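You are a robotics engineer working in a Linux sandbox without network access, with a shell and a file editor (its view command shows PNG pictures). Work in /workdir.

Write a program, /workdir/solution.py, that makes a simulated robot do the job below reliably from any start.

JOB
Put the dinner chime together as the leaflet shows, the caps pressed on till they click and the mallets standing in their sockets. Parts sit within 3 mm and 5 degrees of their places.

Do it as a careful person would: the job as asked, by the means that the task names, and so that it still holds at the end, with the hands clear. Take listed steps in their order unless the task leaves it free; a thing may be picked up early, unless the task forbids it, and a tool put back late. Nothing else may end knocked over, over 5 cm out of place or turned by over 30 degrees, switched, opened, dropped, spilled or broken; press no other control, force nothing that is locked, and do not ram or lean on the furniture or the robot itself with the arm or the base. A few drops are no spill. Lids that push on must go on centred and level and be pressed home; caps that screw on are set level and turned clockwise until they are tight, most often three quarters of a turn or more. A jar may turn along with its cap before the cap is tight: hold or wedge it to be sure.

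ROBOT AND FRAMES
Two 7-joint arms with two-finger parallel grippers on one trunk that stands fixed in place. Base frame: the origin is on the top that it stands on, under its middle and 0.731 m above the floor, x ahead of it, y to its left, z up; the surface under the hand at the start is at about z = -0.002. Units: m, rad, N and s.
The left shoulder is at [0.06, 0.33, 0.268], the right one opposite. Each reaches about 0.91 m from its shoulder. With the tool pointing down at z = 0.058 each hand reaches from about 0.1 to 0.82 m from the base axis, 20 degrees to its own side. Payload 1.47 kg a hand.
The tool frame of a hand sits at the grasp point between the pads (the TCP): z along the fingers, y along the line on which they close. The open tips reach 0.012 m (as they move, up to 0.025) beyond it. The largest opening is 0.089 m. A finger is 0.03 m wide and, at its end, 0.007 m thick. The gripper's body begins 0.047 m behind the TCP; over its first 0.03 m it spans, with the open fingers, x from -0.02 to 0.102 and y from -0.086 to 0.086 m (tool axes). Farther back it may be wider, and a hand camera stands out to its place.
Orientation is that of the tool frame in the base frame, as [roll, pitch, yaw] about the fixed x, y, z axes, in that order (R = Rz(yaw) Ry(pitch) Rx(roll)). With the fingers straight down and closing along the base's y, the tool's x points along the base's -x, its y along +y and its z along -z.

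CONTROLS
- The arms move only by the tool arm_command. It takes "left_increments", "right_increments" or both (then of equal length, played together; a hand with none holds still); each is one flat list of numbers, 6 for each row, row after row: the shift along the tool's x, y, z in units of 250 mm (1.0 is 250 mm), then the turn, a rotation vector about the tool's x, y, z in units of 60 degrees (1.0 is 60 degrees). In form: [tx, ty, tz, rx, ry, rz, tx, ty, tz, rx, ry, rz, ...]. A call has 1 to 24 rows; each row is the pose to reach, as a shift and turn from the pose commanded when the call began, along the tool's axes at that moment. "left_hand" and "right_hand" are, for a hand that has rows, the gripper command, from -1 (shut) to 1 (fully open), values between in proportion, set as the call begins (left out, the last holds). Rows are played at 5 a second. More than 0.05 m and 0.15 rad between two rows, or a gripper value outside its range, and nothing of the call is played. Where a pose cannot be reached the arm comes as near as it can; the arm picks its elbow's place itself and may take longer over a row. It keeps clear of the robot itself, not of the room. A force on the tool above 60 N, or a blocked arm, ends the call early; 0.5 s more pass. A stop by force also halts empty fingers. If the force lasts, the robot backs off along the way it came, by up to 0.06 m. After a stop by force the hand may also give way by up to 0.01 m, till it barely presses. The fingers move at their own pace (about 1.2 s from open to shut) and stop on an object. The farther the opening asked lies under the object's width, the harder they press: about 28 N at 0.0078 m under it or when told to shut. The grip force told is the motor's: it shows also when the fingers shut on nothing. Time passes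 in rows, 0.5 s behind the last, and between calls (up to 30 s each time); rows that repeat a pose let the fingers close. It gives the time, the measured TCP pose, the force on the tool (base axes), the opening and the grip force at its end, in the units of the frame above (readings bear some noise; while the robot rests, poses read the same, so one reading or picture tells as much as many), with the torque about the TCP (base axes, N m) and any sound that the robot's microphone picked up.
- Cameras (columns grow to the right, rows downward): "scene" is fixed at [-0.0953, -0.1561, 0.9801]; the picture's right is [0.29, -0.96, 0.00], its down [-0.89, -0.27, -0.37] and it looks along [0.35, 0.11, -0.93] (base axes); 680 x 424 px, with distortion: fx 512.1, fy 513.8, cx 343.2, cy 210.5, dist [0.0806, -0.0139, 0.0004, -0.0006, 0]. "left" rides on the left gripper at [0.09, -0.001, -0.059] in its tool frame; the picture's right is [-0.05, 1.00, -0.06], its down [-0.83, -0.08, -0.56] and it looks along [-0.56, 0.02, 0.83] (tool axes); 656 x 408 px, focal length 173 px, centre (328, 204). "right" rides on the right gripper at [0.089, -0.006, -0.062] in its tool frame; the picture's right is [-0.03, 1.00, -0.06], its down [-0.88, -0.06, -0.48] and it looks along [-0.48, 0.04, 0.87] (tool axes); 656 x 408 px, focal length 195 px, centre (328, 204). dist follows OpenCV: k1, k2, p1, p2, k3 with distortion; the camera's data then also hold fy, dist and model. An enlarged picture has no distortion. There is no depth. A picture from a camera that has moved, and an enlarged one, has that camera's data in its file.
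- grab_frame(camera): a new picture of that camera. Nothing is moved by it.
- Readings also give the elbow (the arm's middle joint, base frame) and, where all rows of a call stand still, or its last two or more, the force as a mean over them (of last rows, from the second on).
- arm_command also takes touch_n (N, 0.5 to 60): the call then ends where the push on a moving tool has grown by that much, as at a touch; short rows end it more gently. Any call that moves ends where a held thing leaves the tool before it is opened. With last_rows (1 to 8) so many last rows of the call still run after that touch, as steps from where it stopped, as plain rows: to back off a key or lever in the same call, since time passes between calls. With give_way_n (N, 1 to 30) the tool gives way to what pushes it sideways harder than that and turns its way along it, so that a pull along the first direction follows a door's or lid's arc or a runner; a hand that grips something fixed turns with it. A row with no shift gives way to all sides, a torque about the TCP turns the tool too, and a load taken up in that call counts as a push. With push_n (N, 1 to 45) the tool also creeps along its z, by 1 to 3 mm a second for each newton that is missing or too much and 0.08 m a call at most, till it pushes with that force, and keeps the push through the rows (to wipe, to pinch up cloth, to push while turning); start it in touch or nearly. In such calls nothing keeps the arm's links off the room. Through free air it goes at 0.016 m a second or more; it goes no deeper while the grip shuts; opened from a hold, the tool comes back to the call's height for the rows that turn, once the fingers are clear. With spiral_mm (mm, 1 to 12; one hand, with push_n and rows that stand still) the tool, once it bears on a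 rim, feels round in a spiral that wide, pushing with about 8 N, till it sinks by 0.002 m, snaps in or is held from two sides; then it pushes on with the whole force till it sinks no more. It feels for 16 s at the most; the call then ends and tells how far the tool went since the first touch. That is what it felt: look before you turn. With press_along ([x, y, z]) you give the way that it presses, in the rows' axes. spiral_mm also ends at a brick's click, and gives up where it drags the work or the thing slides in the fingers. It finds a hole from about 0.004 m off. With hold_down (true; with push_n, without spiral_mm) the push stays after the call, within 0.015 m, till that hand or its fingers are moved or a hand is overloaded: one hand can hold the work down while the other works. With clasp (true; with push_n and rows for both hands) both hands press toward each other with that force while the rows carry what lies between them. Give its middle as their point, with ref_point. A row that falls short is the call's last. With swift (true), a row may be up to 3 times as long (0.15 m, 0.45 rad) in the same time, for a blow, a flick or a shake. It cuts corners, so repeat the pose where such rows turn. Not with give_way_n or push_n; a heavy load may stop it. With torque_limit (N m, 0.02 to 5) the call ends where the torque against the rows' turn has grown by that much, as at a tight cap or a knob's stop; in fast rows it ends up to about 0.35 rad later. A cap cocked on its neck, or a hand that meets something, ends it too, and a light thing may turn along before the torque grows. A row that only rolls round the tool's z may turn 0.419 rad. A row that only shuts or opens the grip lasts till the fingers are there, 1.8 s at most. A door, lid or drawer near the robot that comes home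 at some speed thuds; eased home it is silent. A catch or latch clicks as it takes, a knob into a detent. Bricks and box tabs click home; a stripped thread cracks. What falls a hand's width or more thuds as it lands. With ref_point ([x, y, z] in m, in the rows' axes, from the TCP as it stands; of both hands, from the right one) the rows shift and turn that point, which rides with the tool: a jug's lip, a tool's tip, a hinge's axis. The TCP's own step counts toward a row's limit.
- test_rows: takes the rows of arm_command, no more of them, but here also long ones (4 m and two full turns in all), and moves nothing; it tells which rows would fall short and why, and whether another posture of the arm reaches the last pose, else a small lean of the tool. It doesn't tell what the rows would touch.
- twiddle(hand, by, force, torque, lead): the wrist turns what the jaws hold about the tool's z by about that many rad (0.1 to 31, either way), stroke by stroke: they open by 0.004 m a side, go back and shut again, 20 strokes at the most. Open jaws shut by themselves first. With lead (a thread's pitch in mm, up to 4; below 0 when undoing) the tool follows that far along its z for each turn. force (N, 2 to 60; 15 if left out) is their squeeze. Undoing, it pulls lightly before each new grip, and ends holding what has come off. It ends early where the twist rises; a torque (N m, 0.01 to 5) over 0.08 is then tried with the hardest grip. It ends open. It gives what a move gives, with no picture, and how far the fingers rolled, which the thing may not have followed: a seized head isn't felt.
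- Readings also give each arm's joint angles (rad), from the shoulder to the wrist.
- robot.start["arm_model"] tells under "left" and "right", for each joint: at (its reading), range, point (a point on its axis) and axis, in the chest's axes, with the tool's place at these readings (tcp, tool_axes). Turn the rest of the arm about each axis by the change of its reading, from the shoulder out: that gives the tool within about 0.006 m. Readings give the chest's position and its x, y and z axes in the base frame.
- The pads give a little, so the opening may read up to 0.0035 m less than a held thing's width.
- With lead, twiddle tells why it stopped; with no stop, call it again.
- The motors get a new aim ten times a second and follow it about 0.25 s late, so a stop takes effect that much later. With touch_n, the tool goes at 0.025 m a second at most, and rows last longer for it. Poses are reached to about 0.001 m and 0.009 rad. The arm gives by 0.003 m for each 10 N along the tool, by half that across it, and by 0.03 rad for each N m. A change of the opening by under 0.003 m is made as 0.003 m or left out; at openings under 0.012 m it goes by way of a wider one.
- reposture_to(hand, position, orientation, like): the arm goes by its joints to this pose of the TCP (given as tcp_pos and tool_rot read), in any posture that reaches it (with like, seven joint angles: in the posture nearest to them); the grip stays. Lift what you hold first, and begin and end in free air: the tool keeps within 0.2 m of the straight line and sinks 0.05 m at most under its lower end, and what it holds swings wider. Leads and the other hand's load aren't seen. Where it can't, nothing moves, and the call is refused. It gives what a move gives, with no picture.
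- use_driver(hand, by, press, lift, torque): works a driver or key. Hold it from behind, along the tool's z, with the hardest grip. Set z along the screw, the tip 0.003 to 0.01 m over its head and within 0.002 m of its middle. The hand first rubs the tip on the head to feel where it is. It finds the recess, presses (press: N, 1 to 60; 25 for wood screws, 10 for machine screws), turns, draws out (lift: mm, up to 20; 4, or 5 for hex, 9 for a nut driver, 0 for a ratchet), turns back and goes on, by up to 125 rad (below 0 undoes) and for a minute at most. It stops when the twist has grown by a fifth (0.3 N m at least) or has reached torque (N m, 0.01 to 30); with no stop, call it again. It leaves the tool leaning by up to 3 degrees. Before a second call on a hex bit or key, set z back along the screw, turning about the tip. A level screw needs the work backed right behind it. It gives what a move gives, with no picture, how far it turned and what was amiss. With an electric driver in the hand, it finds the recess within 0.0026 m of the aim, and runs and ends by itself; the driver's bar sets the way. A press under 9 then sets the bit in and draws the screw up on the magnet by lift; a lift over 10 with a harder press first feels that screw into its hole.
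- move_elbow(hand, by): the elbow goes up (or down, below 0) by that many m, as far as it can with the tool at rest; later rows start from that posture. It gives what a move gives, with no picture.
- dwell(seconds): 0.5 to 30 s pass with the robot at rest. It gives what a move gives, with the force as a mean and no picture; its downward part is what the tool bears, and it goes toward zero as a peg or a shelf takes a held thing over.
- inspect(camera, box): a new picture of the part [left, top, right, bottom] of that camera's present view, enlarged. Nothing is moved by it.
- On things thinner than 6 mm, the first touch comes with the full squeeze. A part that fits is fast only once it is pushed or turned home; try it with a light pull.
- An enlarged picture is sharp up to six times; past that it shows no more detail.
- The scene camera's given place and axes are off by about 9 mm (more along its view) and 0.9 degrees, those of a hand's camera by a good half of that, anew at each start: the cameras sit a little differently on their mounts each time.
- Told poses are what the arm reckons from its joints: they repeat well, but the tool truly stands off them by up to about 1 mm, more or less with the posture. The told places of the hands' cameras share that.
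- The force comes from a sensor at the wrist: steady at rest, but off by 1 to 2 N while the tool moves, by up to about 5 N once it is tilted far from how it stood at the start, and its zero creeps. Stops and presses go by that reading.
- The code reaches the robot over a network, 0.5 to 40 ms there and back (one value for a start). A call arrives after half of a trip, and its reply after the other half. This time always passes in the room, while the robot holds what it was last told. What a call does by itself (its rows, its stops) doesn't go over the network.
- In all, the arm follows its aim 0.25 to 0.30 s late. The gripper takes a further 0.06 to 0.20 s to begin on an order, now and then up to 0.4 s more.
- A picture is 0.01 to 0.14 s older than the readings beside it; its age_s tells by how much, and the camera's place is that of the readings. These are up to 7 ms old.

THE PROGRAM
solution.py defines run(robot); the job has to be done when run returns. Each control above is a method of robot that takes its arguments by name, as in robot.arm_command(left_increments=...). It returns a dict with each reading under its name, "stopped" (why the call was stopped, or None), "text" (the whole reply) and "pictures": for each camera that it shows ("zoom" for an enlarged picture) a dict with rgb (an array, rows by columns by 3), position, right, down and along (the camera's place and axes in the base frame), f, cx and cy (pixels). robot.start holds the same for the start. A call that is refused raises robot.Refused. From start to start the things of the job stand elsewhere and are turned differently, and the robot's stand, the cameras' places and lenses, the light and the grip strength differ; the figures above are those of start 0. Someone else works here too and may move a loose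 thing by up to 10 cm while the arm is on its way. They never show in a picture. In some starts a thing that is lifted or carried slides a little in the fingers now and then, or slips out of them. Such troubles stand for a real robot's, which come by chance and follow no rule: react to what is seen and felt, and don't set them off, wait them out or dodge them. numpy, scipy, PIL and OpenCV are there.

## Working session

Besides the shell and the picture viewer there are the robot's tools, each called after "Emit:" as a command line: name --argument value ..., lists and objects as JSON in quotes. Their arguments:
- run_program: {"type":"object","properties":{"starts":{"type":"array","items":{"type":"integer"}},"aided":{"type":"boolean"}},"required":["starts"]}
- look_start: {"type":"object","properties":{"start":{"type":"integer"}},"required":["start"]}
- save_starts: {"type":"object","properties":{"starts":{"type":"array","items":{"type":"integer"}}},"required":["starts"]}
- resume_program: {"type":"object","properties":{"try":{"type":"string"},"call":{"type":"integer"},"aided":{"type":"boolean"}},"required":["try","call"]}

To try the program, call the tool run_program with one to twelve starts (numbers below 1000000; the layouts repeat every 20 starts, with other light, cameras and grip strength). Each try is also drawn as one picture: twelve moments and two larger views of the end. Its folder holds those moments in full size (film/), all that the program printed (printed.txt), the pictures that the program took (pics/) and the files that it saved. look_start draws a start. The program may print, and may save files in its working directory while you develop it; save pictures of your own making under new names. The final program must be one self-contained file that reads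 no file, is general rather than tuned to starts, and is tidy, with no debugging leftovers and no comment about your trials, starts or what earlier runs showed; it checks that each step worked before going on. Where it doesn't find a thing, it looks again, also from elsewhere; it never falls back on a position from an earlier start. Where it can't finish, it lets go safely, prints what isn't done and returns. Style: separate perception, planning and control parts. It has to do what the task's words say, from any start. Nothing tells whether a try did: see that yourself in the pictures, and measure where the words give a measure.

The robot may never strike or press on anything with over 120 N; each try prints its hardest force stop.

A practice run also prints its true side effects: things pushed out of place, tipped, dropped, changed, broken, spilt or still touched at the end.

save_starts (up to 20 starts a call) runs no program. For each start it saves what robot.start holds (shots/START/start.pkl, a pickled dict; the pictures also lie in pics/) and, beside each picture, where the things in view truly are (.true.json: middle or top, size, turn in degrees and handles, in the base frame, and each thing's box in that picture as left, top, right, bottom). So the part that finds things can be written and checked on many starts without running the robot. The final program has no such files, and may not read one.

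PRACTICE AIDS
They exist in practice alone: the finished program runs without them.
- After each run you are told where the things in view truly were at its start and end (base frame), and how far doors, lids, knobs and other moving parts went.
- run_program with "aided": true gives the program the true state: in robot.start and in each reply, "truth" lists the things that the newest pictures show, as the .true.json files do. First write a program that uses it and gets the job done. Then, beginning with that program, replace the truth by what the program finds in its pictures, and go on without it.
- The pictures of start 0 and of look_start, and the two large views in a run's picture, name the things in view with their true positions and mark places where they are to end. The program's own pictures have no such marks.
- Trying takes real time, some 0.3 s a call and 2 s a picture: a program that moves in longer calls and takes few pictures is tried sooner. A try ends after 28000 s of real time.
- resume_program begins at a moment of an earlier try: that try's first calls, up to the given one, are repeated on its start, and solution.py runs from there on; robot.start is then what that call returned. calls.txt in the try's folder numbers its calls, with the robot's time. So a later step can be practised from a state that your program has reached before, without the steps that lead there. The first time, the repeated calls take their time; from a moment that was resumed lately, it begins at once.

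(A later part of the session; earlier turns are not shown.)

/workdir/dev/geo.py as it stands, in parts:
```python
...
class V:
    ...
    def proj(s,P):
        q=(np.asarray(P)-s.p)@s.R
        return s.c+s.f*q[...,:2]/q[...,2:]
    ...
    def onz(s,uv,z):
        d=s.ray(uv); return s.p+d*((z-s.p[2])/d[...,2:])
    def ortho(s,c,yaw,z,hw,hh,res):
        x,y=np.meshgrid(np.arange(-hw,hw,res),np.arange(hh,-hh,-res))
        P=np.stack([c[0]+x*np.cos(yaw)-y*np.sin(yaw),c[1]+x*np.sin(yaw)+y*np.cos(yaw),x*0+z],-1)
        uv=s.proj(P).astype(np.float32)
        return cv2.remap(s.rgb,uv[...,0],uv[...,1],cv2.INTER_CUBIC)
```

Emit:
run_program --starts '[0,1,2,3,4,5,6,7,8,9]' --aided true

```text
start 0: the program ran to its end; ended at 59 s after 60 calls; force stops 0; side effects: none; picture: runs/007_start0/film.png
truly, at the start (base frame, m): chime box middle [0.324, -0.02, 0.031], turned -86.0 degrees; red spot tone bar middle [0.263, 0.231, 0.014], turned 92.0 degrees; yellow spot tone bar middle [0.248, 0.18, 0.014], turned 87.0 degrees; green spot tone bar middle [0.265, 0.342, 0.014], turned 86.0 degrees; blue spot tone bar middle [0.272, 0.289, 0.014], turned -85.0 degrees; chime mallet middle [0.307, -0.283, 0.017], turned -85.0 degrees; chime mallet middle [0.311, -0.337, 0.017], turned -85.0 degrees; bar cap middle [0.301, -0.168, 0.005], turned -82.0 degrees; bar cap middle [0.23, -0.241, 0.011], turned 49.0 degrees; bar cap middle [0.329, -0.212, 0.011], turned -113.0 degrees; bar cap middle [0.399, -0.219, 0.011], turned 154.0 degrees; leaflet middle [0.538, 0.011, 0.118], turned -89.0 degrees; mallet tray middle [0.313, -0.283, 0.008], turned -85.0 degrees; yellow t-shirt middle [0.468, -0.504, 0.032], its own corners (two of the hem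, then the upper outer ends) [[0.459, -0.429, 0.003], [0.471, -0.497, 0.003], [0.378, -0.557, 0.003], [0.538, -0.447, 0.003]], the middle of its top edge [0.452, -0.586, 0.006], 21% lying open; bar tray middle [0.262, 0.257, 0.004], turned -88.0 degrees; clothes basket middle [0.459, -0.502, 0.037], turned -176.0 degrees
truly, at the end (base frame, m): chime box middle [0.324, -0.02, 0.031], turned -86.0 degrees; red spot tone bar middle [0.263, 0.231, 0.014], turned 92.0 degrees; yellow spot tone bar middle [0.248, 0.18, 0.014], turned 87.0 degrees; green spot tone bar middle [0.265, 0.342, 0.014], turned 86.0 degrees; blue spot tone bar middle [0.272, 0.289, 0.014], turned -85.0 degrees; chime mallet middle [0.307, -0.283, 0.017], turned -85.0 degrees; chime mallet middle [0.311, -0.337, 0.017], turned -85.0 degrees; bar cap middle [0.301, -0.168, 0.005], turned -82.0 degrees; bar cap middle [0.23, -0.241, 0.011], turned 49.0 degrees; bar cap middle [0.329, -0.212, 0.011], turned -113.0 degrees; bar cap middle [0.399, -0.219, 0.011], turned 154.0 degrees; leaflet middle [0.538, 0.011, 0.118], turned -89.0 degrees; mallet tray middle [0.313, -0.283, 0.008], turned -85.0 degrees; bar tray middle [0.262, 0.257, 0.004], turned -88.0 degrees

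start 1: the program ran to its end; ended at 46 s after 39 calls; force stops 0; side effects: none; picture: runs/007_start1/film.png
truly, at the start (base frame, m): chime box middle [0.258, 0.034, 0.036], turned -173.0 degrees; red spot tone bar middle [0.367, 0.414, 0.016], turned -92.0 degrees; yellow spot tone bar middle [0.384, 0.304, 0.016], turned -87.0 degrees; green spot tone bar middle [0.373, 0.348, 0.016], turned -88.0 degrees; blue spot tone bar middle [0.391, 0.238, 0.016], turned -102.0 degrees; chime mallet middle [0.388, -0.276, 0.018], turned -90.0 degrees; chime mallet middle [0.388, -0.33, 0.018], turned -90.0 degrees; bar cap middle [0.204, -0.286, 0.006], turned -104.0 degrees; bar cap middle [0.278, -0.142, 0.006], turned -109.0 degrees; bar cap middle [0.341, -0.162, 0.006], turned 74.0 degrees; bar cap middle [0.454, -0.237, 0.012], turned 97.0 degrees; mallet tray middle [0.396, -0.277, 0.008], turned -91.0 degrees; leaflet middle [0.65, 0.017, 0.149], turned -91.0 degrees; bar tray middle [0.382, 0.33, 0.005], turned -87.0 degrees; yellow t-shirt middle [0.516, -0.538, 0.036], its own corners (two of the hem, then the upper outer ends) [[0.515, -0.454, 0.004], [0.521, -0.531, 0.004], [0.41, -0.586, 0.003], [0.601, -0.483, 0.003]], the middle of its top edge [0.488, -0.626, 0.007], 21% lying open; clothes basket middle [0.507, -0.534, 0.039], turned 178.0 degrees
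truly, at the end (base frame, m): chime box middle [0.258, 0.034, 0.036], turned -173.0 degrees; red spot tone bar middle [0.367, 0.414, 0.016], turned -92.0 degrees; yellow spot tone bar middle [0.384, 0.304, 0.016], turned -87.0 degrees; green spot tone bar middle [0.373, 0.348, 0.016], turned -88.0 degrees; blue spot tone bar middle [0.391, 0.238, 0.016], turned -102.0 degrees; chime mallet middle [0.388, -0.276, 0.018], turned -90.0 degrees; chime mallet middle [0.388, -0.33, 0.018], turned -90.0 degrees; bar cap middle [0.204, -0.286, 0.006], turned -104.0 degrees; bar cap middle [0.278, -0.142, 0.006], turned -109.0 degrees; bar cap middle [0.341, -0.162, 0.006], turned 74.0 degrees; bar cap middle [0.454, -0.237, 0.012], turned 97.0 degrees; bar tray middle [0.382, 0.33, 0.005], turned -87.0 degrees; mallet tray middle [0.396, -0.277, 0.008], turned -91.0 degrees; yellow t-shirt middle [0.516, -0.538, 0.036], its own corners (two of the hem, then the upper outer ends) [[0.515, -0.454, 0.004], [0.521, -0.531, 0.004], [0.41, -0.586, 0.003], [0.601, -0.483, 0.003]], the middle of its top edge [0.488, -0.626, 0.007], 21% lying open; clothes basket middle [0.507, -0.534, 0.039], turned 178.0 degrees

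start 2: the program ran to its end; ended at 46 s after 39 calls; force stops 0; side effects: none; picture: runs/007_start2/film.png
truly, at the start (base frame, m): chime box middle [0.338, 0.044, 0.026], turned -84.0 degrees; red spot tone bar middle [0.304, 0.413, 0.009], turned -80.0 degrees; yellow spot tone bar middle [0.338, 0.351, 0.009], turned 90.0 degrees; green spot tone bar middle [0.322, 0.304, 0.009], turned -88.0 degrees; blue spot tone bar middle [0.324, 0.256, 0.009], turned 99.0 degrees; chime mallet middle [0.352, -0.219, 0.011], turned -81.0 degrees; chime mallet middle [0.359, -0.27, 0.011], turned -81.0 degrees; bar cap middle [0.198, -0.088, 0.0], turned -15.0 degrees; bar cap middle [0.314, -0.169, 0.006], turned 74.0 degrees; bar cap middle [0.329, -0.106, 0.0], turned 61.0 degrees; bar cap middle [0.429, -0.166, 0.006], turned 14.0 degrees; leaflet middle [0.557, 0.107, 0.117], turned -88.0 degrees; mallet tray middle [0.358, -0.219, 0.002], turned -81.0 degrees; bar tray middle [0.321, 0.329, -0.001], turned -88.0 degrees
truly, at the end (base frame, m): chime box middle [0.338, 0.044, 0.026], turned -84.0 degrees; red spot tone bar middle [0.304, 0.413, 0.009], turned -80.0 degrees; yellow spot tone bar middle [0.338, 0.351, 0.009], turned 90.0 degrees; green spot tone bar middle [0.322, 0.304, 0.009], turned -88.0 degrees; blue spot tone bar middle [0.324, 0.256, 0.009], turned 99.0 degrees; chime mallet middle [0.352, -0.219, 0.011], turned -81.0 degrees; chime mallet middle [0.359, -0.27, 0.011], turned -81.0 degrees; bar cap middle [0.198, -0.088, 0.0], turned -15.0 degrees; bar cap middle [0.314, -0.169, 0.006], turned 74.0 degrees; bar cap middle [0.329, -0.106, 0.0], turned 61.0 degrees; bar cap middle [0.429, -0.166, 0.006],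 turned 14.0 degrees; bar tray middle [0.321, 0.329, -0.001], turned -88.0 degrees; mallet tray middle [0.358, -0.219, 0.002], turned -81.0 degrees; yellow t-shirt middle [0.486, -0.445, 0.026], its own corners (two of the hem, then the upper outer ends) [[0.479, -0.37, -0.003], [0.489, -0.438, -0.003], [0.395, -0.495, -0.003], [0.557, -0.39, -0.003]], the middle of its top edge [0.468, -0.525, 0.001], 20% lying open; clothes basket middle [0.477, -0.443, 0.029], turned -178.0 degrees; leaflet middle [0.557, 0.107, 0.117], turned -88.0 degrees

start 3: the program ran to its end; ended at 46 s after 39 calls; force stops 0; side effects: none; picture: runs/007_start3/film.png
truly, at the start (base frame, m): chime box middle [0.255, 0.074, 0.031], turned -85.0 degrees; red spot tone bar middle [0.355, 0.43, 0.014], turned -83.0 degrees; yellow spot tone bar middle [0.328, 0.319, 0.014], turned 77.0 degrees; green spot tone bar middle [0.364, 0.25, 0.014], turned 90.0 degrees; blue spot tone bar middle [0.369, 0.375, 0.014], turned -96.0 degrees; chime mallet middle [0.347, -0.205, 0.014], turned -92.0 degrees; chime mallet middle [0.346, -0.239, 0.014], turned -93.0 degrees; bar cap middle [0.385, -0.139, 0.008], turned 97.0 degrees; bar cap middle [0.271, -0.153, 0.008], turned 58.0 degrees; bar cap middle [0.209, -0.136, 0.002], turned -77.0 degrees; bar cap middle [0.44, -0.168, 0.008], turned 103.0 degrees; leaflet middle [0.602, 0.081, 0.134], turned -91.0 degrees; bar tray middle [0.357, 0.348, 0.002], turned -98.0 degrees; mallet tray middle [0.354, -0.205, 0.005], turned -92.0 degrees
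truly, at the end (base frame, m): chime box middle [0.255, 0.074, 0.031], turned -85.0 degrees; red spot tone bar middle [0.355, 0.43, 0.014], turned -83.0 degrees; yellow spot tone bar middle [0.328, 0.319, 0.014], turned 77.0 degrees; green spot tone bar middle [0.364, 0.25, 0.014], turned 90.0 degrees; blue spot tone bar middle [0.369, 0.375, 0.014], turned -96.0 degrees; chime mallet middle [0.347, -0.205, 0.014], turned -92.0 degrees; chime mallet middle [0.346, -0.239, 0.014], turned -93.0 degrees; bar cap middle [0.385, -0.139, 0.008], turned 97.0 degrees; bar cap middle [0.271, -0.153, 0.008], turned 58.0 degrees; bar cap middle [0.209, -0.136, 0.002], turned -77.0 degrees; bar cap middle [0.44, -0.168, 0.008], turned 103.0 degrees; bar tray middle [0.357, 0.348, 0.002], turned -98.0 degrees; mallet tray middle [0.354, -0.205, 0.005], turned -92.0 degrees; yellow t-shirt middle [0.487, -0.472, 0.032], its own corners (two of the hem, then the upper outer ends) [[0.483, -0.389, 0.0], [0.491, -0.465, 0.0], [0.384, -0.522, 0.0], [0.568, -0.415, 0.0]], the middle of its top edge [0.463, -0.559, 0.004], 21% lying open; clothes basket middle [0.477, -0.468, 0.036], turned 180.0 degrees; leaflet middle [0.602, 0.081, 0.134], turned -91.0 degrees

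start 4: the program ran to its end; ended at 45 s after 39 calls; force stops 0; side effects: none; picture: runs/007_start4/film.png
truly, at the start (base frame, m): chime box middle [0.275, 0.001, 0.03], turned 9.0 degrees; red spot tone bar middle [0.32, 0.243, 0.017], turned 95.0 degrees; yellow spot tone bar middle [0.316, 0.291, 0.017], turned 93.0 degrees; green spot tone bar middle [0.313, 0.343, 0.017], turned 92.0 degrees; blue spot tone bar middle [0.326, 0.197, 0.017], turned -81.0 degrees; chime mallet middle [0.318, -0.256, 0.018], turned -91.0 degrees; chime mallet middle [0.317, -0.307, 0.018], turned -91.0 degrees; bar cap middle [0.203, -0.184, 0.007], turned 39.0 degrees; bar cap middle [0.205, -0.137, 0.007], turned -143.0 degrees; bar cap middle [0.245, -0.227, 0.012], turned -99.0 degrees; bar cap middle [0.405, -0.207, 0.012], turned -10.0 degrees; mallet tray middle [0.324, -0.257, 0.01], turned -91.0 degrees; yellow t-shirt middle [0.464, -0.457, 0.032], its own corners (two of the hem, then the upper outer ends) [[0.457, -0.384, 0.005], [0.466, -0.451, 0.005], [0.374, -0.506, 0.004], [0.533, -0.404, 0.004]], the middle of its top edge [0.445, -0.535, 0.008], 20% lying open; clothes basket middle [0.455, -0.455, 0.034], turned -178.0 degrees; leaflet middle [0.552, 0.008, 0.114], turned -88.0 degrees; bar tray middle [0.318, 0.267, 0.007], turned -85.0 degrees
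truly, at the end (base frame, m): chime box middle [0.275, 0.001, 0.03], turned 9.0 degrees; red spot tone bar middle [0.32, 0.243, 0.017], turned 95.0 degrees; yellow spot tone bar middle [0.316, 0.291, 0.017], turned 93.0 degrees; green spot tone bar middle [0.313, 0.343, 0.017], turned 92.0 degrees; blue spot tone bar middle [0.326, 0.197, 0.017], turned -81.0 degrees; chime mallet middle [0.318, -0.256, 0.018], turned -91.0 degrees; chime mallet middle [0.317, -0.307, 0.018], turned -91.0 degrees; bar cap middle [0.203, -0.184, 0.007], turned 39.0 degrees; bar cap middle [0.205, -0.137, 0.007], turned -143.0 degrees; bar cap middle [0.245, -0.227, 0.012], turned -99.0 degrees; bar cap middle [0.405, -0.207, 0.012], turned -10.0 degrees; mallet tray middle [0.324, -0.257, 0.01], turned -91.0 degrees; bar tray middle [0.318, 0.267, 0.007], turned -85.0 degrees; yellow t-shirt middle [0.464, -0.457, 0.032], its own corners (two of the hem, then the upper outer ends) [[0.457, -0.384, 0.005], [0.466, -0.451, 0.005], [0.374, -0.506, 0.004], [0.533, -0.404, 0.004]], the middle of its top edge [0.445, -0.535, 0.008], 20% lying open; clothes basket middle [0.455, -0.455, 0.034], turned -178.0 degrees; leaflet middle [0.552, 0.008, 0.114], turned -88.0 degrees

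start 5: the program ran to its end; ended at 37 s after 39 calls; force stops 0; side effects: none; picture: runs/007_start5/film.png
truly, at the start (base frame, m): chime box middle [0.263, -0.069, 0.021], turned -88.0 degrees; red spot tone bar middle [0.285, 0.221, 0.006], turned 103.0 degrees; yellow spot tone bar middle [0.313, 0.169, 0.006], turned 103.0 degrees; green spot tone bar middle [0.295, 0.311, 0.006], turned 102.0 degrees; blue spot tone bar middle [0.276, 0.263, 0.006], turned 104.0 degrees; chime mallet middle [0.316, -0.285, 0.008], turned -86.0 degrees; chime mallet middle [0.319, -0.335, 0.008], turned -86.0 degrees; bar cap middle [0.243, -0.259, 0.003], turned -179.0 degrees; bar cap middle [0.185, -0.248, -0.003], turned 123.0 degrees; bar cap middle [0.335, -0.246, 0.003], turned -122.0 degrees; bar cap middle [0.373, -0.245, 0.003], turned -107.0 degrees; yellow t-shirt middle [0.464, -0.491, 0.023], its own corners (two of the hem, then the upper outer ends) [[0.454, -0.418, -0.005], [0.466, -0.485, -0.005], [0.375, -0.543, -0.005], [0.531, -0.436, -0.005]], the middle of its top edge [0.447, -0.571, -0.001], 20% lying open; clothes basket middle [0.455, -0.489, 0.028], turned -176.0 degrees; leaflet middle [0.54, -0.002, 0.107], turned -86.0 degrees; mallet tray middle [0.322, -0.285, 0.0], turned -86.0 degrees; bar tray middle [0.297, 0.24, -0.004], turned -77.0 degrees
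truly, at the end (base frame, m): chime box middle [0.263, -0.069, 0.021], turned -88.0 degrees; red spot tone bar middle [0.285, 0.221, 0.006], turned 103.0 degrees; yellow spot tone bar middle [0.313, 0.169, 0.006], turned 103.0 degrees; green spot tone bar middle [0.295, 0.311, 0.006], turned 102.0 degrees; blue spot tone bar middle [0.276, 0.263, 0.006], turned 104.0 degrees; chime mallet middle [0.316, -0.285, 0.008], turned -86.0 degrees; chime mallet middle [0.319, -0.335, 0.008], turned -86.0 degrees; bar cap middle [0.243, -0.259, 0.003], turned -179.0 degrees; bar cap middle [0.185, -0.248, -0.003], turned 123.0 degrees; bar cap middle [0.335, -0.246, 0.003], turned -122.0 degrees; bar cap middle [0.373, -0.245, 0.003], turned -107.0 degrees; bar tray middle [0.297, 0.24, -0.004], turned -77.0 degrees; leaflet middle [0.54, -0.002, 0.107], turned -86.0 degrees
, 0.2399]
right hand out of reach, approached as far as the arm can: row 1 (row 1: the arm would meet the robot's body; short by 0.035 m and 0.035 rad)
right joints allow a turn about the tool's z of: [0.0, 0.0]
chest position: [0.0, 0.0001, 0.2681]
chest axes: [[1.0, 0.0, 0.0], [0.0, 1.0, 0.0], [0.0, 0.0, 1.0]]
right [ 0.28005027 -0.16569688  0.16354387] : [-1.616, -1.84, 0.499, 1.955, 1.473, 2.702, 3.06]
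right_elbow: [0.099, -0.037, 0.235]
right hand out of reach, approached as far as the arm can: row 2 (row 2: joint 7 at its end (1 is at the shoulder); short by 0.009 m and 0.105 rad)
right joints allow a turn about the tool's z of: [0.0, -1.047]
chest position: [0.0, 0.0001, 0.2681]
chest axes: [[1.0, 0.0, 0.0], [0.0, 1.0, 0.0], [0.0, 0.0, 1.0]]
right [ 0.23631141 -0.07370592  0.23227689] s: [-1.616, -1.838, 0.501, 1.953, 1.473, 2.702, 3.06]
right_elbow: [0.099, -0.037, 0.235]
right hand out of reach, approached as far as the arm can: row 1 (row 1: joint 7 at its end (1 is at the shoulder); short by 0.01 m and 0.14 rad)
right joints allow a turn about the tool's z of: [0.0, -1.047]
chest position: [0.0, 0.0001, 0.2681]
chest axes: [[1.0, 0.0, 0.0], [0.0, 1.0, 0.0], [0.0, 0.0, 1.0]]
right [ 0.26805538 -0.04032954  0.21336927] ngles: [-1.611, -1.887, 0.461, 2.025, 1.494, 2.707, 2.892]
right_elbow: [0.0949, -0.0379, 0.2218]
right hand out of reach, approached as far as the arm can: row 2 (row 2: the arm would meet the robot's body; short by 0.003 m and 0.07 rad)
right joints allow a turn about the tool's z of: [0.0, 0.0]
chest position: [0.0, 0.0001, 0.2681]
chest axes: [[1.0, 0.0, 0.0], [0.0, 1.0, 0.0], [0.0, 0.0, 1.0]]
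right [0.3, -0.2, 0.25] 1.613, -1.806, 0.564, 1.923, 1.518, 2.66, 3.058]
right_elbow: [0.1009, -0.0361, 0.2431]
right hand out of reach, approached as far as the arm can: row 2 (row 2: joint 7 at its end (1 is at the shoulder); short by 0.022 m and 0.122 rad)
right joints allow a turn about the tool's z of: [0.0, -4.014]
chest position: [0.0, 0.0001, 0.2681]
chest axes: [[1.0, 0.0, 0.0], [0.0, 1.0, 0.0], [0.0, 0.0, 1.0]]
right [0.33, -0.4, 0.25] ht_joint angles: [-2.098, -1.243, 0.737, 0.398, 2.178, 2.372, 2.848]
right_elbow: [0.2239, -0.1189, 0.3989]
right hand out of reach, approached as far as the arm can: row 9 (row 9: the arm is stretched; short by 0.012 m and 0.07 rad)
right joints allow a turn about the tool's z of: [0.175, -5.934]
chest position: [0.0, 0.0001, 0.2681]
chest axes: [[1.0, 0.0, 0.0], [0.0, 1.0, 0.0], [0.0, 0.0, 1.0]]

start 6: the program ran to its end; ended at 39 s after 39 calls; force stops 0; side effects: none; picture: runs/007_start6/film.png
truly, at the start (base frame, m): chime box middle [0.274, -0.091, 0.029], turned -95.0 degrees; red spot tone bar middle [0.304, 0.176, 0.01], turned 78.0 degrees; yellow spot tone bar middle [0.317, 0.282, 0.01], turned 80.0 degrees; green spot tone bar middle [0.315, 0.227, 0.01], turned 78.0 degrees; blue spot tone bar middle [0.291, 0.109, 0.01], turned 67.0 degrees; chime mallet middle [0.244, -0.393, 0.011], turned -94.0 degrees; chime mallet middle [0.24, -0.448, 0.011], turned -94.0 degrees; bar cap middle [0.171, -0.329, 0.006], turned -27.0 degrees; bar cap middle [0.216, -0.327, 0.006], turned -79.0 degrees; bar cap middle [0.264, -0.268, 0.0], turned 144.0 degrees; bar cap middle [0.347, -0.352, 0.006], turned -47.0 degrees; leaflet middle [0.541, -0.16, 0.126], turned -93.0 degrees; yellow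 t-shirt middle [0.381, -0.645, 0.03], its own corners (two of the hem, then the upper outer ends) [[0.382, -0.562, -0.003], [0.385, -0.639, -0.003], [0.273, -0.69, -0.003], [0.466, -0.594, -0.003]], the middle of its top edge [0.351, -0.732, 0.001], 20% lying open; clothes basket middle [0.371, -0.642, 0.034], turned 176.0 degrees; mallet tray middle [0.251, -0.394, 0.002], turned -94.0 degrees; bar tray middle [0.309, 0.202, -0.001], turned -102.0 degrees
truly, at the end (base frame, m): chime box middle [0.274, -0.091, 0.029], turned -95.0 degrees; red spot tone bar middle [0.304, 0.176, 0.01], turned 78.0 degrees; yellow spot tone bar middle [0.317, 0.282, 0.01], turned 80.0 degrees; green spot tone bar middle [0.315, 0.227, 0.01], turned 78.0 degrees; blue spot tone bar middle [0.291, 0.109, 0.01], turned 67.0 degrees; chime mallet middle [0.244, -0.393, 0.011], turned -94.0 degrees; chime mallet middle [0.24, -0.448, 0.011], turned -94.0 degrees; bar cap middle [0.171, -0.329, 0.006], turned -27.0 degrees; bar cap middle [0.216, -0.327, 0.006], turned -79.0 degrees; bar cap middle [0.264, -0.268, 0.0], turned 144.0 degrees; bar cap middle [0.347, -0.352, 0.006], turned -47.0 degrees; bar tray middle [0.309, 0.202, -0.001], turned -102.0 degrees; leaflet middle [0.541, -0.16, 0.126], turned -93.0 degrees
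0.041, 0.2069]
right hand out of reach, approached as far as the arm can: row 1 (row 1: the arm would meet the robot's body; short by 0.006 m and 0.0 rad)
right joints allow a turn about the tool's z of: [0.0, 0.0]
chest position: [0.0, 0.0, 0.2681]
chest axes: [[1.0, 0.0, 0.0], [0.0, 1.0, 0.0], [0.0, 0.0, 1.0]]
right [ 0.29105027 -0.18769688  0.16354387] angles: [-1.623, -1.934, 0.469, 2.032, 1.452, 2.712, 2.929]
right_elbow: [0.0991, -0.041, 0.208]
right hand out of reach, approached as far as the arm can: row 1 (row 1: the arm would meet the robot's body; short by 0.007 m and 0.087 rad)
right joints allow a turn about the tool's z of: [0.0, -0.175]
chest position: [0.0, 0.0, 0.2681]
chest axes: [[1.0, 0.0, 0.0], [0.0, 1.0, 0.0], [0.0, 0.0, 1.0]]
right [ 0.24731141 -0.09570592  0.23227689] angles: [-1.623, -1.936, 0.469, 2.032, 1.452, 2.712, 2.927]
right_elbow: [0.0991, -0.0409, 0.2069]
right hand out of reach, approached as far as the arm can: row 1 (row 1: the arm would meet the robot's body; short by 0.01 m and 0.14 rad)
right joints allow a turn about the tool's z of: [0.0, -0.175]
chest position: [0.0, 0.0, 0.2681]
chest axes: [[1.0, 0.0, 0.0], [0.0, 1.0, 0.0], [0.0, 0.0, 1.0]]
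right [ 0.27905538 -0.06232954  0.21336927] nt angles: [-1.62, -1.937, 0.469, 2.044, 1.452, 2.709, 2.908]
right_elbow: [0.0979, -0.041, 0.2069]
right hand out of reach, approached as far as the arm can: row 1 (row 1: the arm would meet the robot's body; short by 0.004 m and 0.105 rad)
right joints allow a turn about the tool's z of: [0.0, 0.0]
chest position: [0.0, 0.0, 0.2681]
chest axes: [[1.0, 0.0, 0.0], [0.0, 1.0, 0.0], [0.0, 0.0, 1.0]]
right [0.3, -0.2, 0.25] es: [-1.639, -1.871, 0.548, 1.953, 1.478, 2.69, 3.058]
right_elbow: [0.107, -0.039, 0.224]
right hand out of reach, approached as far as the arm can: row 2 (row 2: joint 7 at its end (1 is at the shoulder); short by 0.019 m and 0.122 rad)
right joints allow a turn about the tool's z of: [0.0, -2.443]
chest position: [0.0, 0.0, 0.2681]
chest axes: [[1.0, 0.0, 0.0], [0.0, 1.0, 0.0], [0.0, 0.0, 1.0]]
right [0.33, -0.4, 0.25] 1
right_joint angles: [-2.089, -1.269, 0.901, 0.412, 1.96, 2.347, 2.801]
right_elbow: [0.229, -0.1161, 0.386]
right hand out of reach, approached as far as the arm can: row 9 (row 9: the arm is stretched; short by 0.003 m and 0.017 rad)
right joints allow a turn about the tool's z of: [0.175, -5.934]
chest position: [0.0, 0.0, 0.2681]
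chest axes: [[1.0, 0.0, 0.0], [0.0, 1.0, 0.0], [0.0, 0.0, 1.0]]

start 7: the program ran to its end; ended at 45 s after 39 calls; force stops 0; side effects: none; picture: runs/007_start7/film.png
truly, at the start (base frame, m): chime box middle [0.211, -0.009, 0.028], turned 48.0 degrees; red spot tone bar middle [0.268, 0.25, 0.01], turned 93.0 degrees; yellow spot tone bar middle [0.264, 0.368, 0.01], turned 94.0 degrees; green spot tone bar middle [0.271, 0.199, 0.01], turned 93.0 degrees; blue spot tone bar middle [0.265, 0.302, 0.01], turned 93.0 degrees; chime mallet middle [0.26, -0.256, 0.012], turned -90.0 degrees; chime mallet middle [0.261, -0.308, 0.012], turned -90.0 degrees; bar cap middle [0.136, -0.196, 0.001], turned -100.0 degrees; bar cap middle [0.257, -0.183, 0.006], turned 45.0 degrees; bar cap middle [0.135, -0.157, 0.001], turned -158.0 degrees; bar cap middle [0.348, -0.217, 0.006], turned 145.0 degrees; leaflet middle [0.495, -0.025, 0.124], turned -91.0 degrees; mallet tray middle [0.267, -0.256, 0.003], turned -90.0 degrees; yellow t-shirt middle [0.397, -0.475, 0.026], its own corners (two of the hem, then the upper outer ends) [[0.392, -0.401, -0.002], [0.4, -0.469, -0.002], [0.305, -0.522, -0.002], [0.468, -0.423, -0.002]], the middle of its top edge [0.376, -0.554, 0.001], 20% lying open; clothes basket middle [0.388, -0.472, 0.031], turned -180.0 degrees; bar tray middle [0.267, 0.276, -0.001], turned -87.0 degrees
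truly, at the end (base frame, m): chime box middle [0.211, -0.009, 0.028], turned 48.0 degrees; red spot tone bar middle [0.268, 0.25, 0.01], turned 93.0 degrees; yellow spot tone bar middle [0.264, 0.368, 0.01], turned 94.0 degrees; green spot tone bar middle [0.271, 0.199, 0.01], turned 93.0 degrees; blue spot tone bar middle [0.265, 0.302, 0.01], turned 93.0 degrees; chime mallet middle [0.26, -0.256, 0.012], turned -90.0 degrees; chime mallet middle [0.261, -0.308, 0.012], turned -90.0 degrees; bar cap middle [0.136, -0.196, 0.001], turned -100.0 degrees; bar cap middle [0.257, -0.183, 0.006], turned 45.0 degrees; bar cap middle [0.135, -0.157, 0.001], turned -158.0 degrees; bar cap middle [0.348, -0.217, 0.006], turned 145.0 degrees; bar tray middle [0.267, 0.276, -0.001], turned -87.0 degrees; mallet tray middle [0.267, -0.256, 0.003], turned -90.0 degrees; yellow t-shirt middle [0.397, -0.475, 0.026], its own corners (two of the hem, then the upper outer ends) [[0.392, -0.401, -0.002], [0.4, -0.469, -0.002], [0.305, -0.522, -0.002], [0.468, -0.423, -0.002]], the middle of its top edge [0.376, -0.554, 0.001], 20% lying open; clothes basket middle [0.388, -0.472, 0.031], turned -180.0 degrees; leaflet middle [0.495, -0.025, 0.124], turned -91.0 degrees

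start 8: the program ran to its end; ended at 45 s after 39 calls; force stops 0; side effects: none; picture: runs/007_start8/film.png
truly, at the start (base frame, m): chime box middle [0.265, -0.021, 0.033], turned -5.0 degrees; red spot tone bar middle [0.29, 0.336, 0.016], turned -90.0 degrees; yellow spot tone bar middle [0.295, 0.176, 0.016], turned -92.0 degrees; green spot tone bar middle [0.297, 0.226, 0.016], turned 88.0 degrees; blue spot tone bar middle [0.284, 0.279, 0.016], turned 83.0 degrees; chime mallet middle [0.357, -0.282, 0.019], turned 5.0 degrees; chime mallet middle [0.409, -0.278, 0.019], turned 5.0 degrees; bar cap middle [0.323, -0.188, 0.013], turned -174.0 degrees; bar cap middle [0.355, -0.181, 0.013], turned -22.0 degrees; bar cap middle [0.332, -0.343, 0.013], turned -119.0 degrees; bar cap middle [0.299, -0.228, 0.013], turned 77.0 degrees; leaflet middle [0.561, 0.02, 0.13], turned -85.0 degrees; mallet tray middle [0.357, -0.276, 0.01], turned 5.0 degrees; bar tray middle [0.297, 0.251, 0.006], turned -92.0 degrees
truly, at the end (base frame, m): chime box middle [0.265, -0.021, 0.033], turned -5.0 degrees; red spot tone bar middle [0.29, 0.336, 0.016], turned -90.0 degrees; yellow spot tone bar middle [0.295, 0.176, 0.016], turned -92.0 degrees; green spot tone bar middle [0.297, 0.226, 0.016], turned 88.0 degrees; blue spot tone bar middle [0.284, 0.279, 0.016], turned 83.0 degrees; chime mallet middle [0.357, -0.282, 0.019], turned 5.0 degrees; chime mallet middle [0.409, -0.278, 0.019], turned 5.0 degrees; bar cap middle [0.323, -0.188, 0.013], turned -174.0 degrees; bar cap middle [0.355, -0.181, 0.013], turned -22.0 degrees; bar cap middle [0.332, -0.343, 0.013], turned -119.0 degrees; bar cap middle [0.299, -0.228, 0.013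], turned 77.0 degrees; mallet tray middle [0.357, -0.276, 0.01], turned 5.0 degrees; bar tray middle [0.297, 0.251, 0.006], turned -92.0 degrees; yellow t-shirt middle [0.515, -0.492, 0.033], its own corners (two of the hem, then the upper outer ends) [[0.502, -0.419, 0.005], [0.517, -0.485, 0.005], [0.428, -0.548, 0.005], [0.581, -0.433, 0.005]], the middle of its top edge [0.502, -0.573, 0.008], 21% lying open; clothes basket middle [0.506, -0.49, 0.039], turned -174.0 degrees; leaflet middle [0.561, 0.02, 0.13], turned -85.0 degrees

start 9: the program ran to its end; ended at 45 s after 39 calls; force stops 0; side effects: none; picture: runs/007_start9/film.png
truly, at the start (base frame, m): chime box middle [0.275, -0.032, 0.026], turned 3.0 degrees; red spot tone bar middle [0.271, 0.21, 0.011], turned 93.0 degrees; yellow spot tone bar middle [0.289, 0.336, 0.011], turned 101.0 degrees; green spot tone bar middle [0.286, 0.161, 0.011], turned 88.0 degrees; blue spot tone bar middle [0.282, 0.279, 0.011], turned 91.0 degrees; chime mallet middle [0.327, -0.296, 0.014], turned -89.0 degrees; chime mallet middle [0.328, -0.349, 0.014], turned -89.0 degrees; bar cap middle [0.343, -0.191, 0.002], turned -81.0 degrees; bar cap middle [0.198, -0.327, 0.002], turned -130.0 degrees; bar cap middle [0.353, -0.233, 0.007], turned 12.0 degrees; bar cap middle [0.387, -0.217, 0.007], turned 60.0 degrees; bar tray middle [0.289, 0.239, 0.001], turned -92.0 degrees; mallet tray middle [0.333, -0.296, 0.005], turned -89.0 degrees; leaflet middle [0.555, -0.082, 0.122], turned -87.0 degrees; yellow t-shirt middle [0.472, -0.504, 0.028], its own corners (two of the hem, then the upper outer ends) [[0.463, -0.431, 0.0], [0.475, -0.498, 0.0], [0.384, -0.556, 0.0], [0.54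, -0.449, 0.0]], the middle of its top edge [0.456, -0.584, 0.003], 21% lying open; clothes basket middle [0.463, -0.502, 0.034], turned -176.0 degrees
truly, at the end (base frame, m): chime box middle [0.275, -0.032, 0.026], turned 3.0 degrees; red spot tone bar middle [0.271, 0.21, 0.011], turned 93.0 degrees; yellow spot tone bar middle [0.289, 0.336, 0.011], turned 101.0 degrees; green spot tone bar middle [0.286, 0.161, 0.011], turned 88.0 degrees; blue spot tone bar middle [0.282, 0.279, 0.011], turned 91.0 degrees; chime mallet middle [0.327, -0.296, 0.014], turned -89.0 degrees; chime mallet middle [0.328, -0.349, 0.014], turned -89.0 degrees; bar cap middle [0.343, -0.191, 0.002], turned -81.0 degrees; bar cap middle [0.198, -0.327, 0.002], turned -130.0 degrees; bar cap middle [0.353, -0.233, 0.007], turned 12.0 degrees; bar cap middle [0.387, -0.217, 0.007], turned 60.0 degrees; mallet tray middle [0.333, -0.296, 0.005], turned -89.0 degrees; bar tray middle [0.289, 0.239, 0.001], turned -92.0 degrees; yellow t-shirt middle [0.472, -0.504, 0.028], its own corners (two of the hem, then the upper outer ends) [[0.463, -0.431, 0.0], [0.475, -0.498, 0.0], [0.384, -0.556, 0.0], [0.54, -0.449, 0.0]], the middle of its top edge [0.456, -0.584, 0.003], 21% lying open; clothes basket middle [0.463, -0.502, 0.034], turned -176.0 degrees; leaflet middle [0.555, -0.082, 0.122], turned -87.0 degrees
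```

```bash
ls /workdir/runs
```

```text
002_start1
003_start0
004_start0
005_start0
006_start0
007_start0
007_start1
007_start2
007_start3
007_start4
007_start5
007_start6
007_start7
007_start8
007_start9
```

```bash
cd /workdir/dev && python3 - <<'EOF'
from geo import *
D,P,rad,yw=pickle.load(open('ba0.pkl','rb'))
d=pickle.load(open('../runs/007_start0/rec.pkl','rb'))
Q=[e for e in d['log'] if e['tag']=='q']
vs=[V(e['pic'],D[0]) for e in Q]
c=vs[0].onz([328,204],0.0394)
def g(v): 
    o=v.ortho(c,0,0.0394,0.022,0.03,0.0001).astype(np.float32); return cv2.GaussianBlur(o[...,0],(0,0),1.5)
o0=g(vs[0])
for k,(e,v) in enumerate(zip(Q,vs)):
    W=np.eye(2,3,dtype=np.float32); cv2.findTransformECC(o0,g(v),W,cv2.MOTION_TRANSLATION,(3,100,1e-7),None,1)
    print(k,np.round(e['p']*1000,1),np.round((v.onz([328,204],0.0394)-c)*1000,2),'scene shift in told frame',np.round(W[:,2]*.1,2))
ims=[]
for s in range(1,10):
    d=pickle.load(open(f'../runs/007_start{s}/rec.pkl','rb'))
    v=V([e for e in d['log'] if e['tag']=='leaf'][0]['pic'])
    t=[t for t in d['truth'] if t['name']=='leaflet'][0]
    y=np.radians(t['yaw']); ex=np.array([np.cos(y),np.sin(y),0]); ey=np.array([-np.sin(y),np.cos(y),0])
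    o=np.array(t['centre'])-ey*t['size'][1]/2; o[2]=t['foot_top_z'][0]
    up=ey*np.sin(.56)+np.array([0,0,np.cos(.56)])
    a,b=np.meshgrid(np.linspace(-.5,.5,480)*t['size'][0],np.linspace(1,0,330)*t['size'][2]/np.cos(.56))
    uv=v.proj(o+a[...,None]*ex+b[...,None]*up).astype(np.float32)
    ims.append(cv2.remap(v.rgb,uv[...,0],uv[...,1],cv2.INTER_CUBIC)[:,:,::-1])
cv2.imwrite('a.png',np.vstack([np.hstack(ims[k:k+3]) for k in (0,3,6)]))
EOF
```

```text
0 [323.6 -20.1  99.5] [0. 0. 0.] scene shift in told frame [-0. -0.]
1 [323.6 -20.1  99.5] [ 0.01 -0.01  0.  ] scene shift in told frame [0.01 0.01]
2 [323.6 -20.1  99.5] [ 0.01 -0.01  0.  ] scene shift in told frame [0.01 0.01]
3 [324.5 -19.7  99.5] [0.68 0.37 0.  ] scene shift in told frame [-0.13  0.  ]
4 [324.5 -19.7  99.5] [0.68 0.38 0.  ] scene shift in told frame [-0.1  -0.01]
5 [324.5 -19.7  99.5] [0.68 0.37 0.  ] scene shift in told frame [-0.1 -0. ]
6 [324.5 -19.8  99.5] [0.68 0.37 0.  ] scene shift in told frame [-0.1  -0.01]
7 [324.5 -19.8  99.5] [0.68 0.37 0.  ] scene shift in told frame [-0.1  -0.01]
8 [325.4 -19.6  99.5] [1.61 0.65 0.  ] scene shift in told frame [-0.07  0.01]
9 [325.4 -19.6  99.5] [1.61 0.65 0.  ] scene shift in told frame [-0.06  0.  ]
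```

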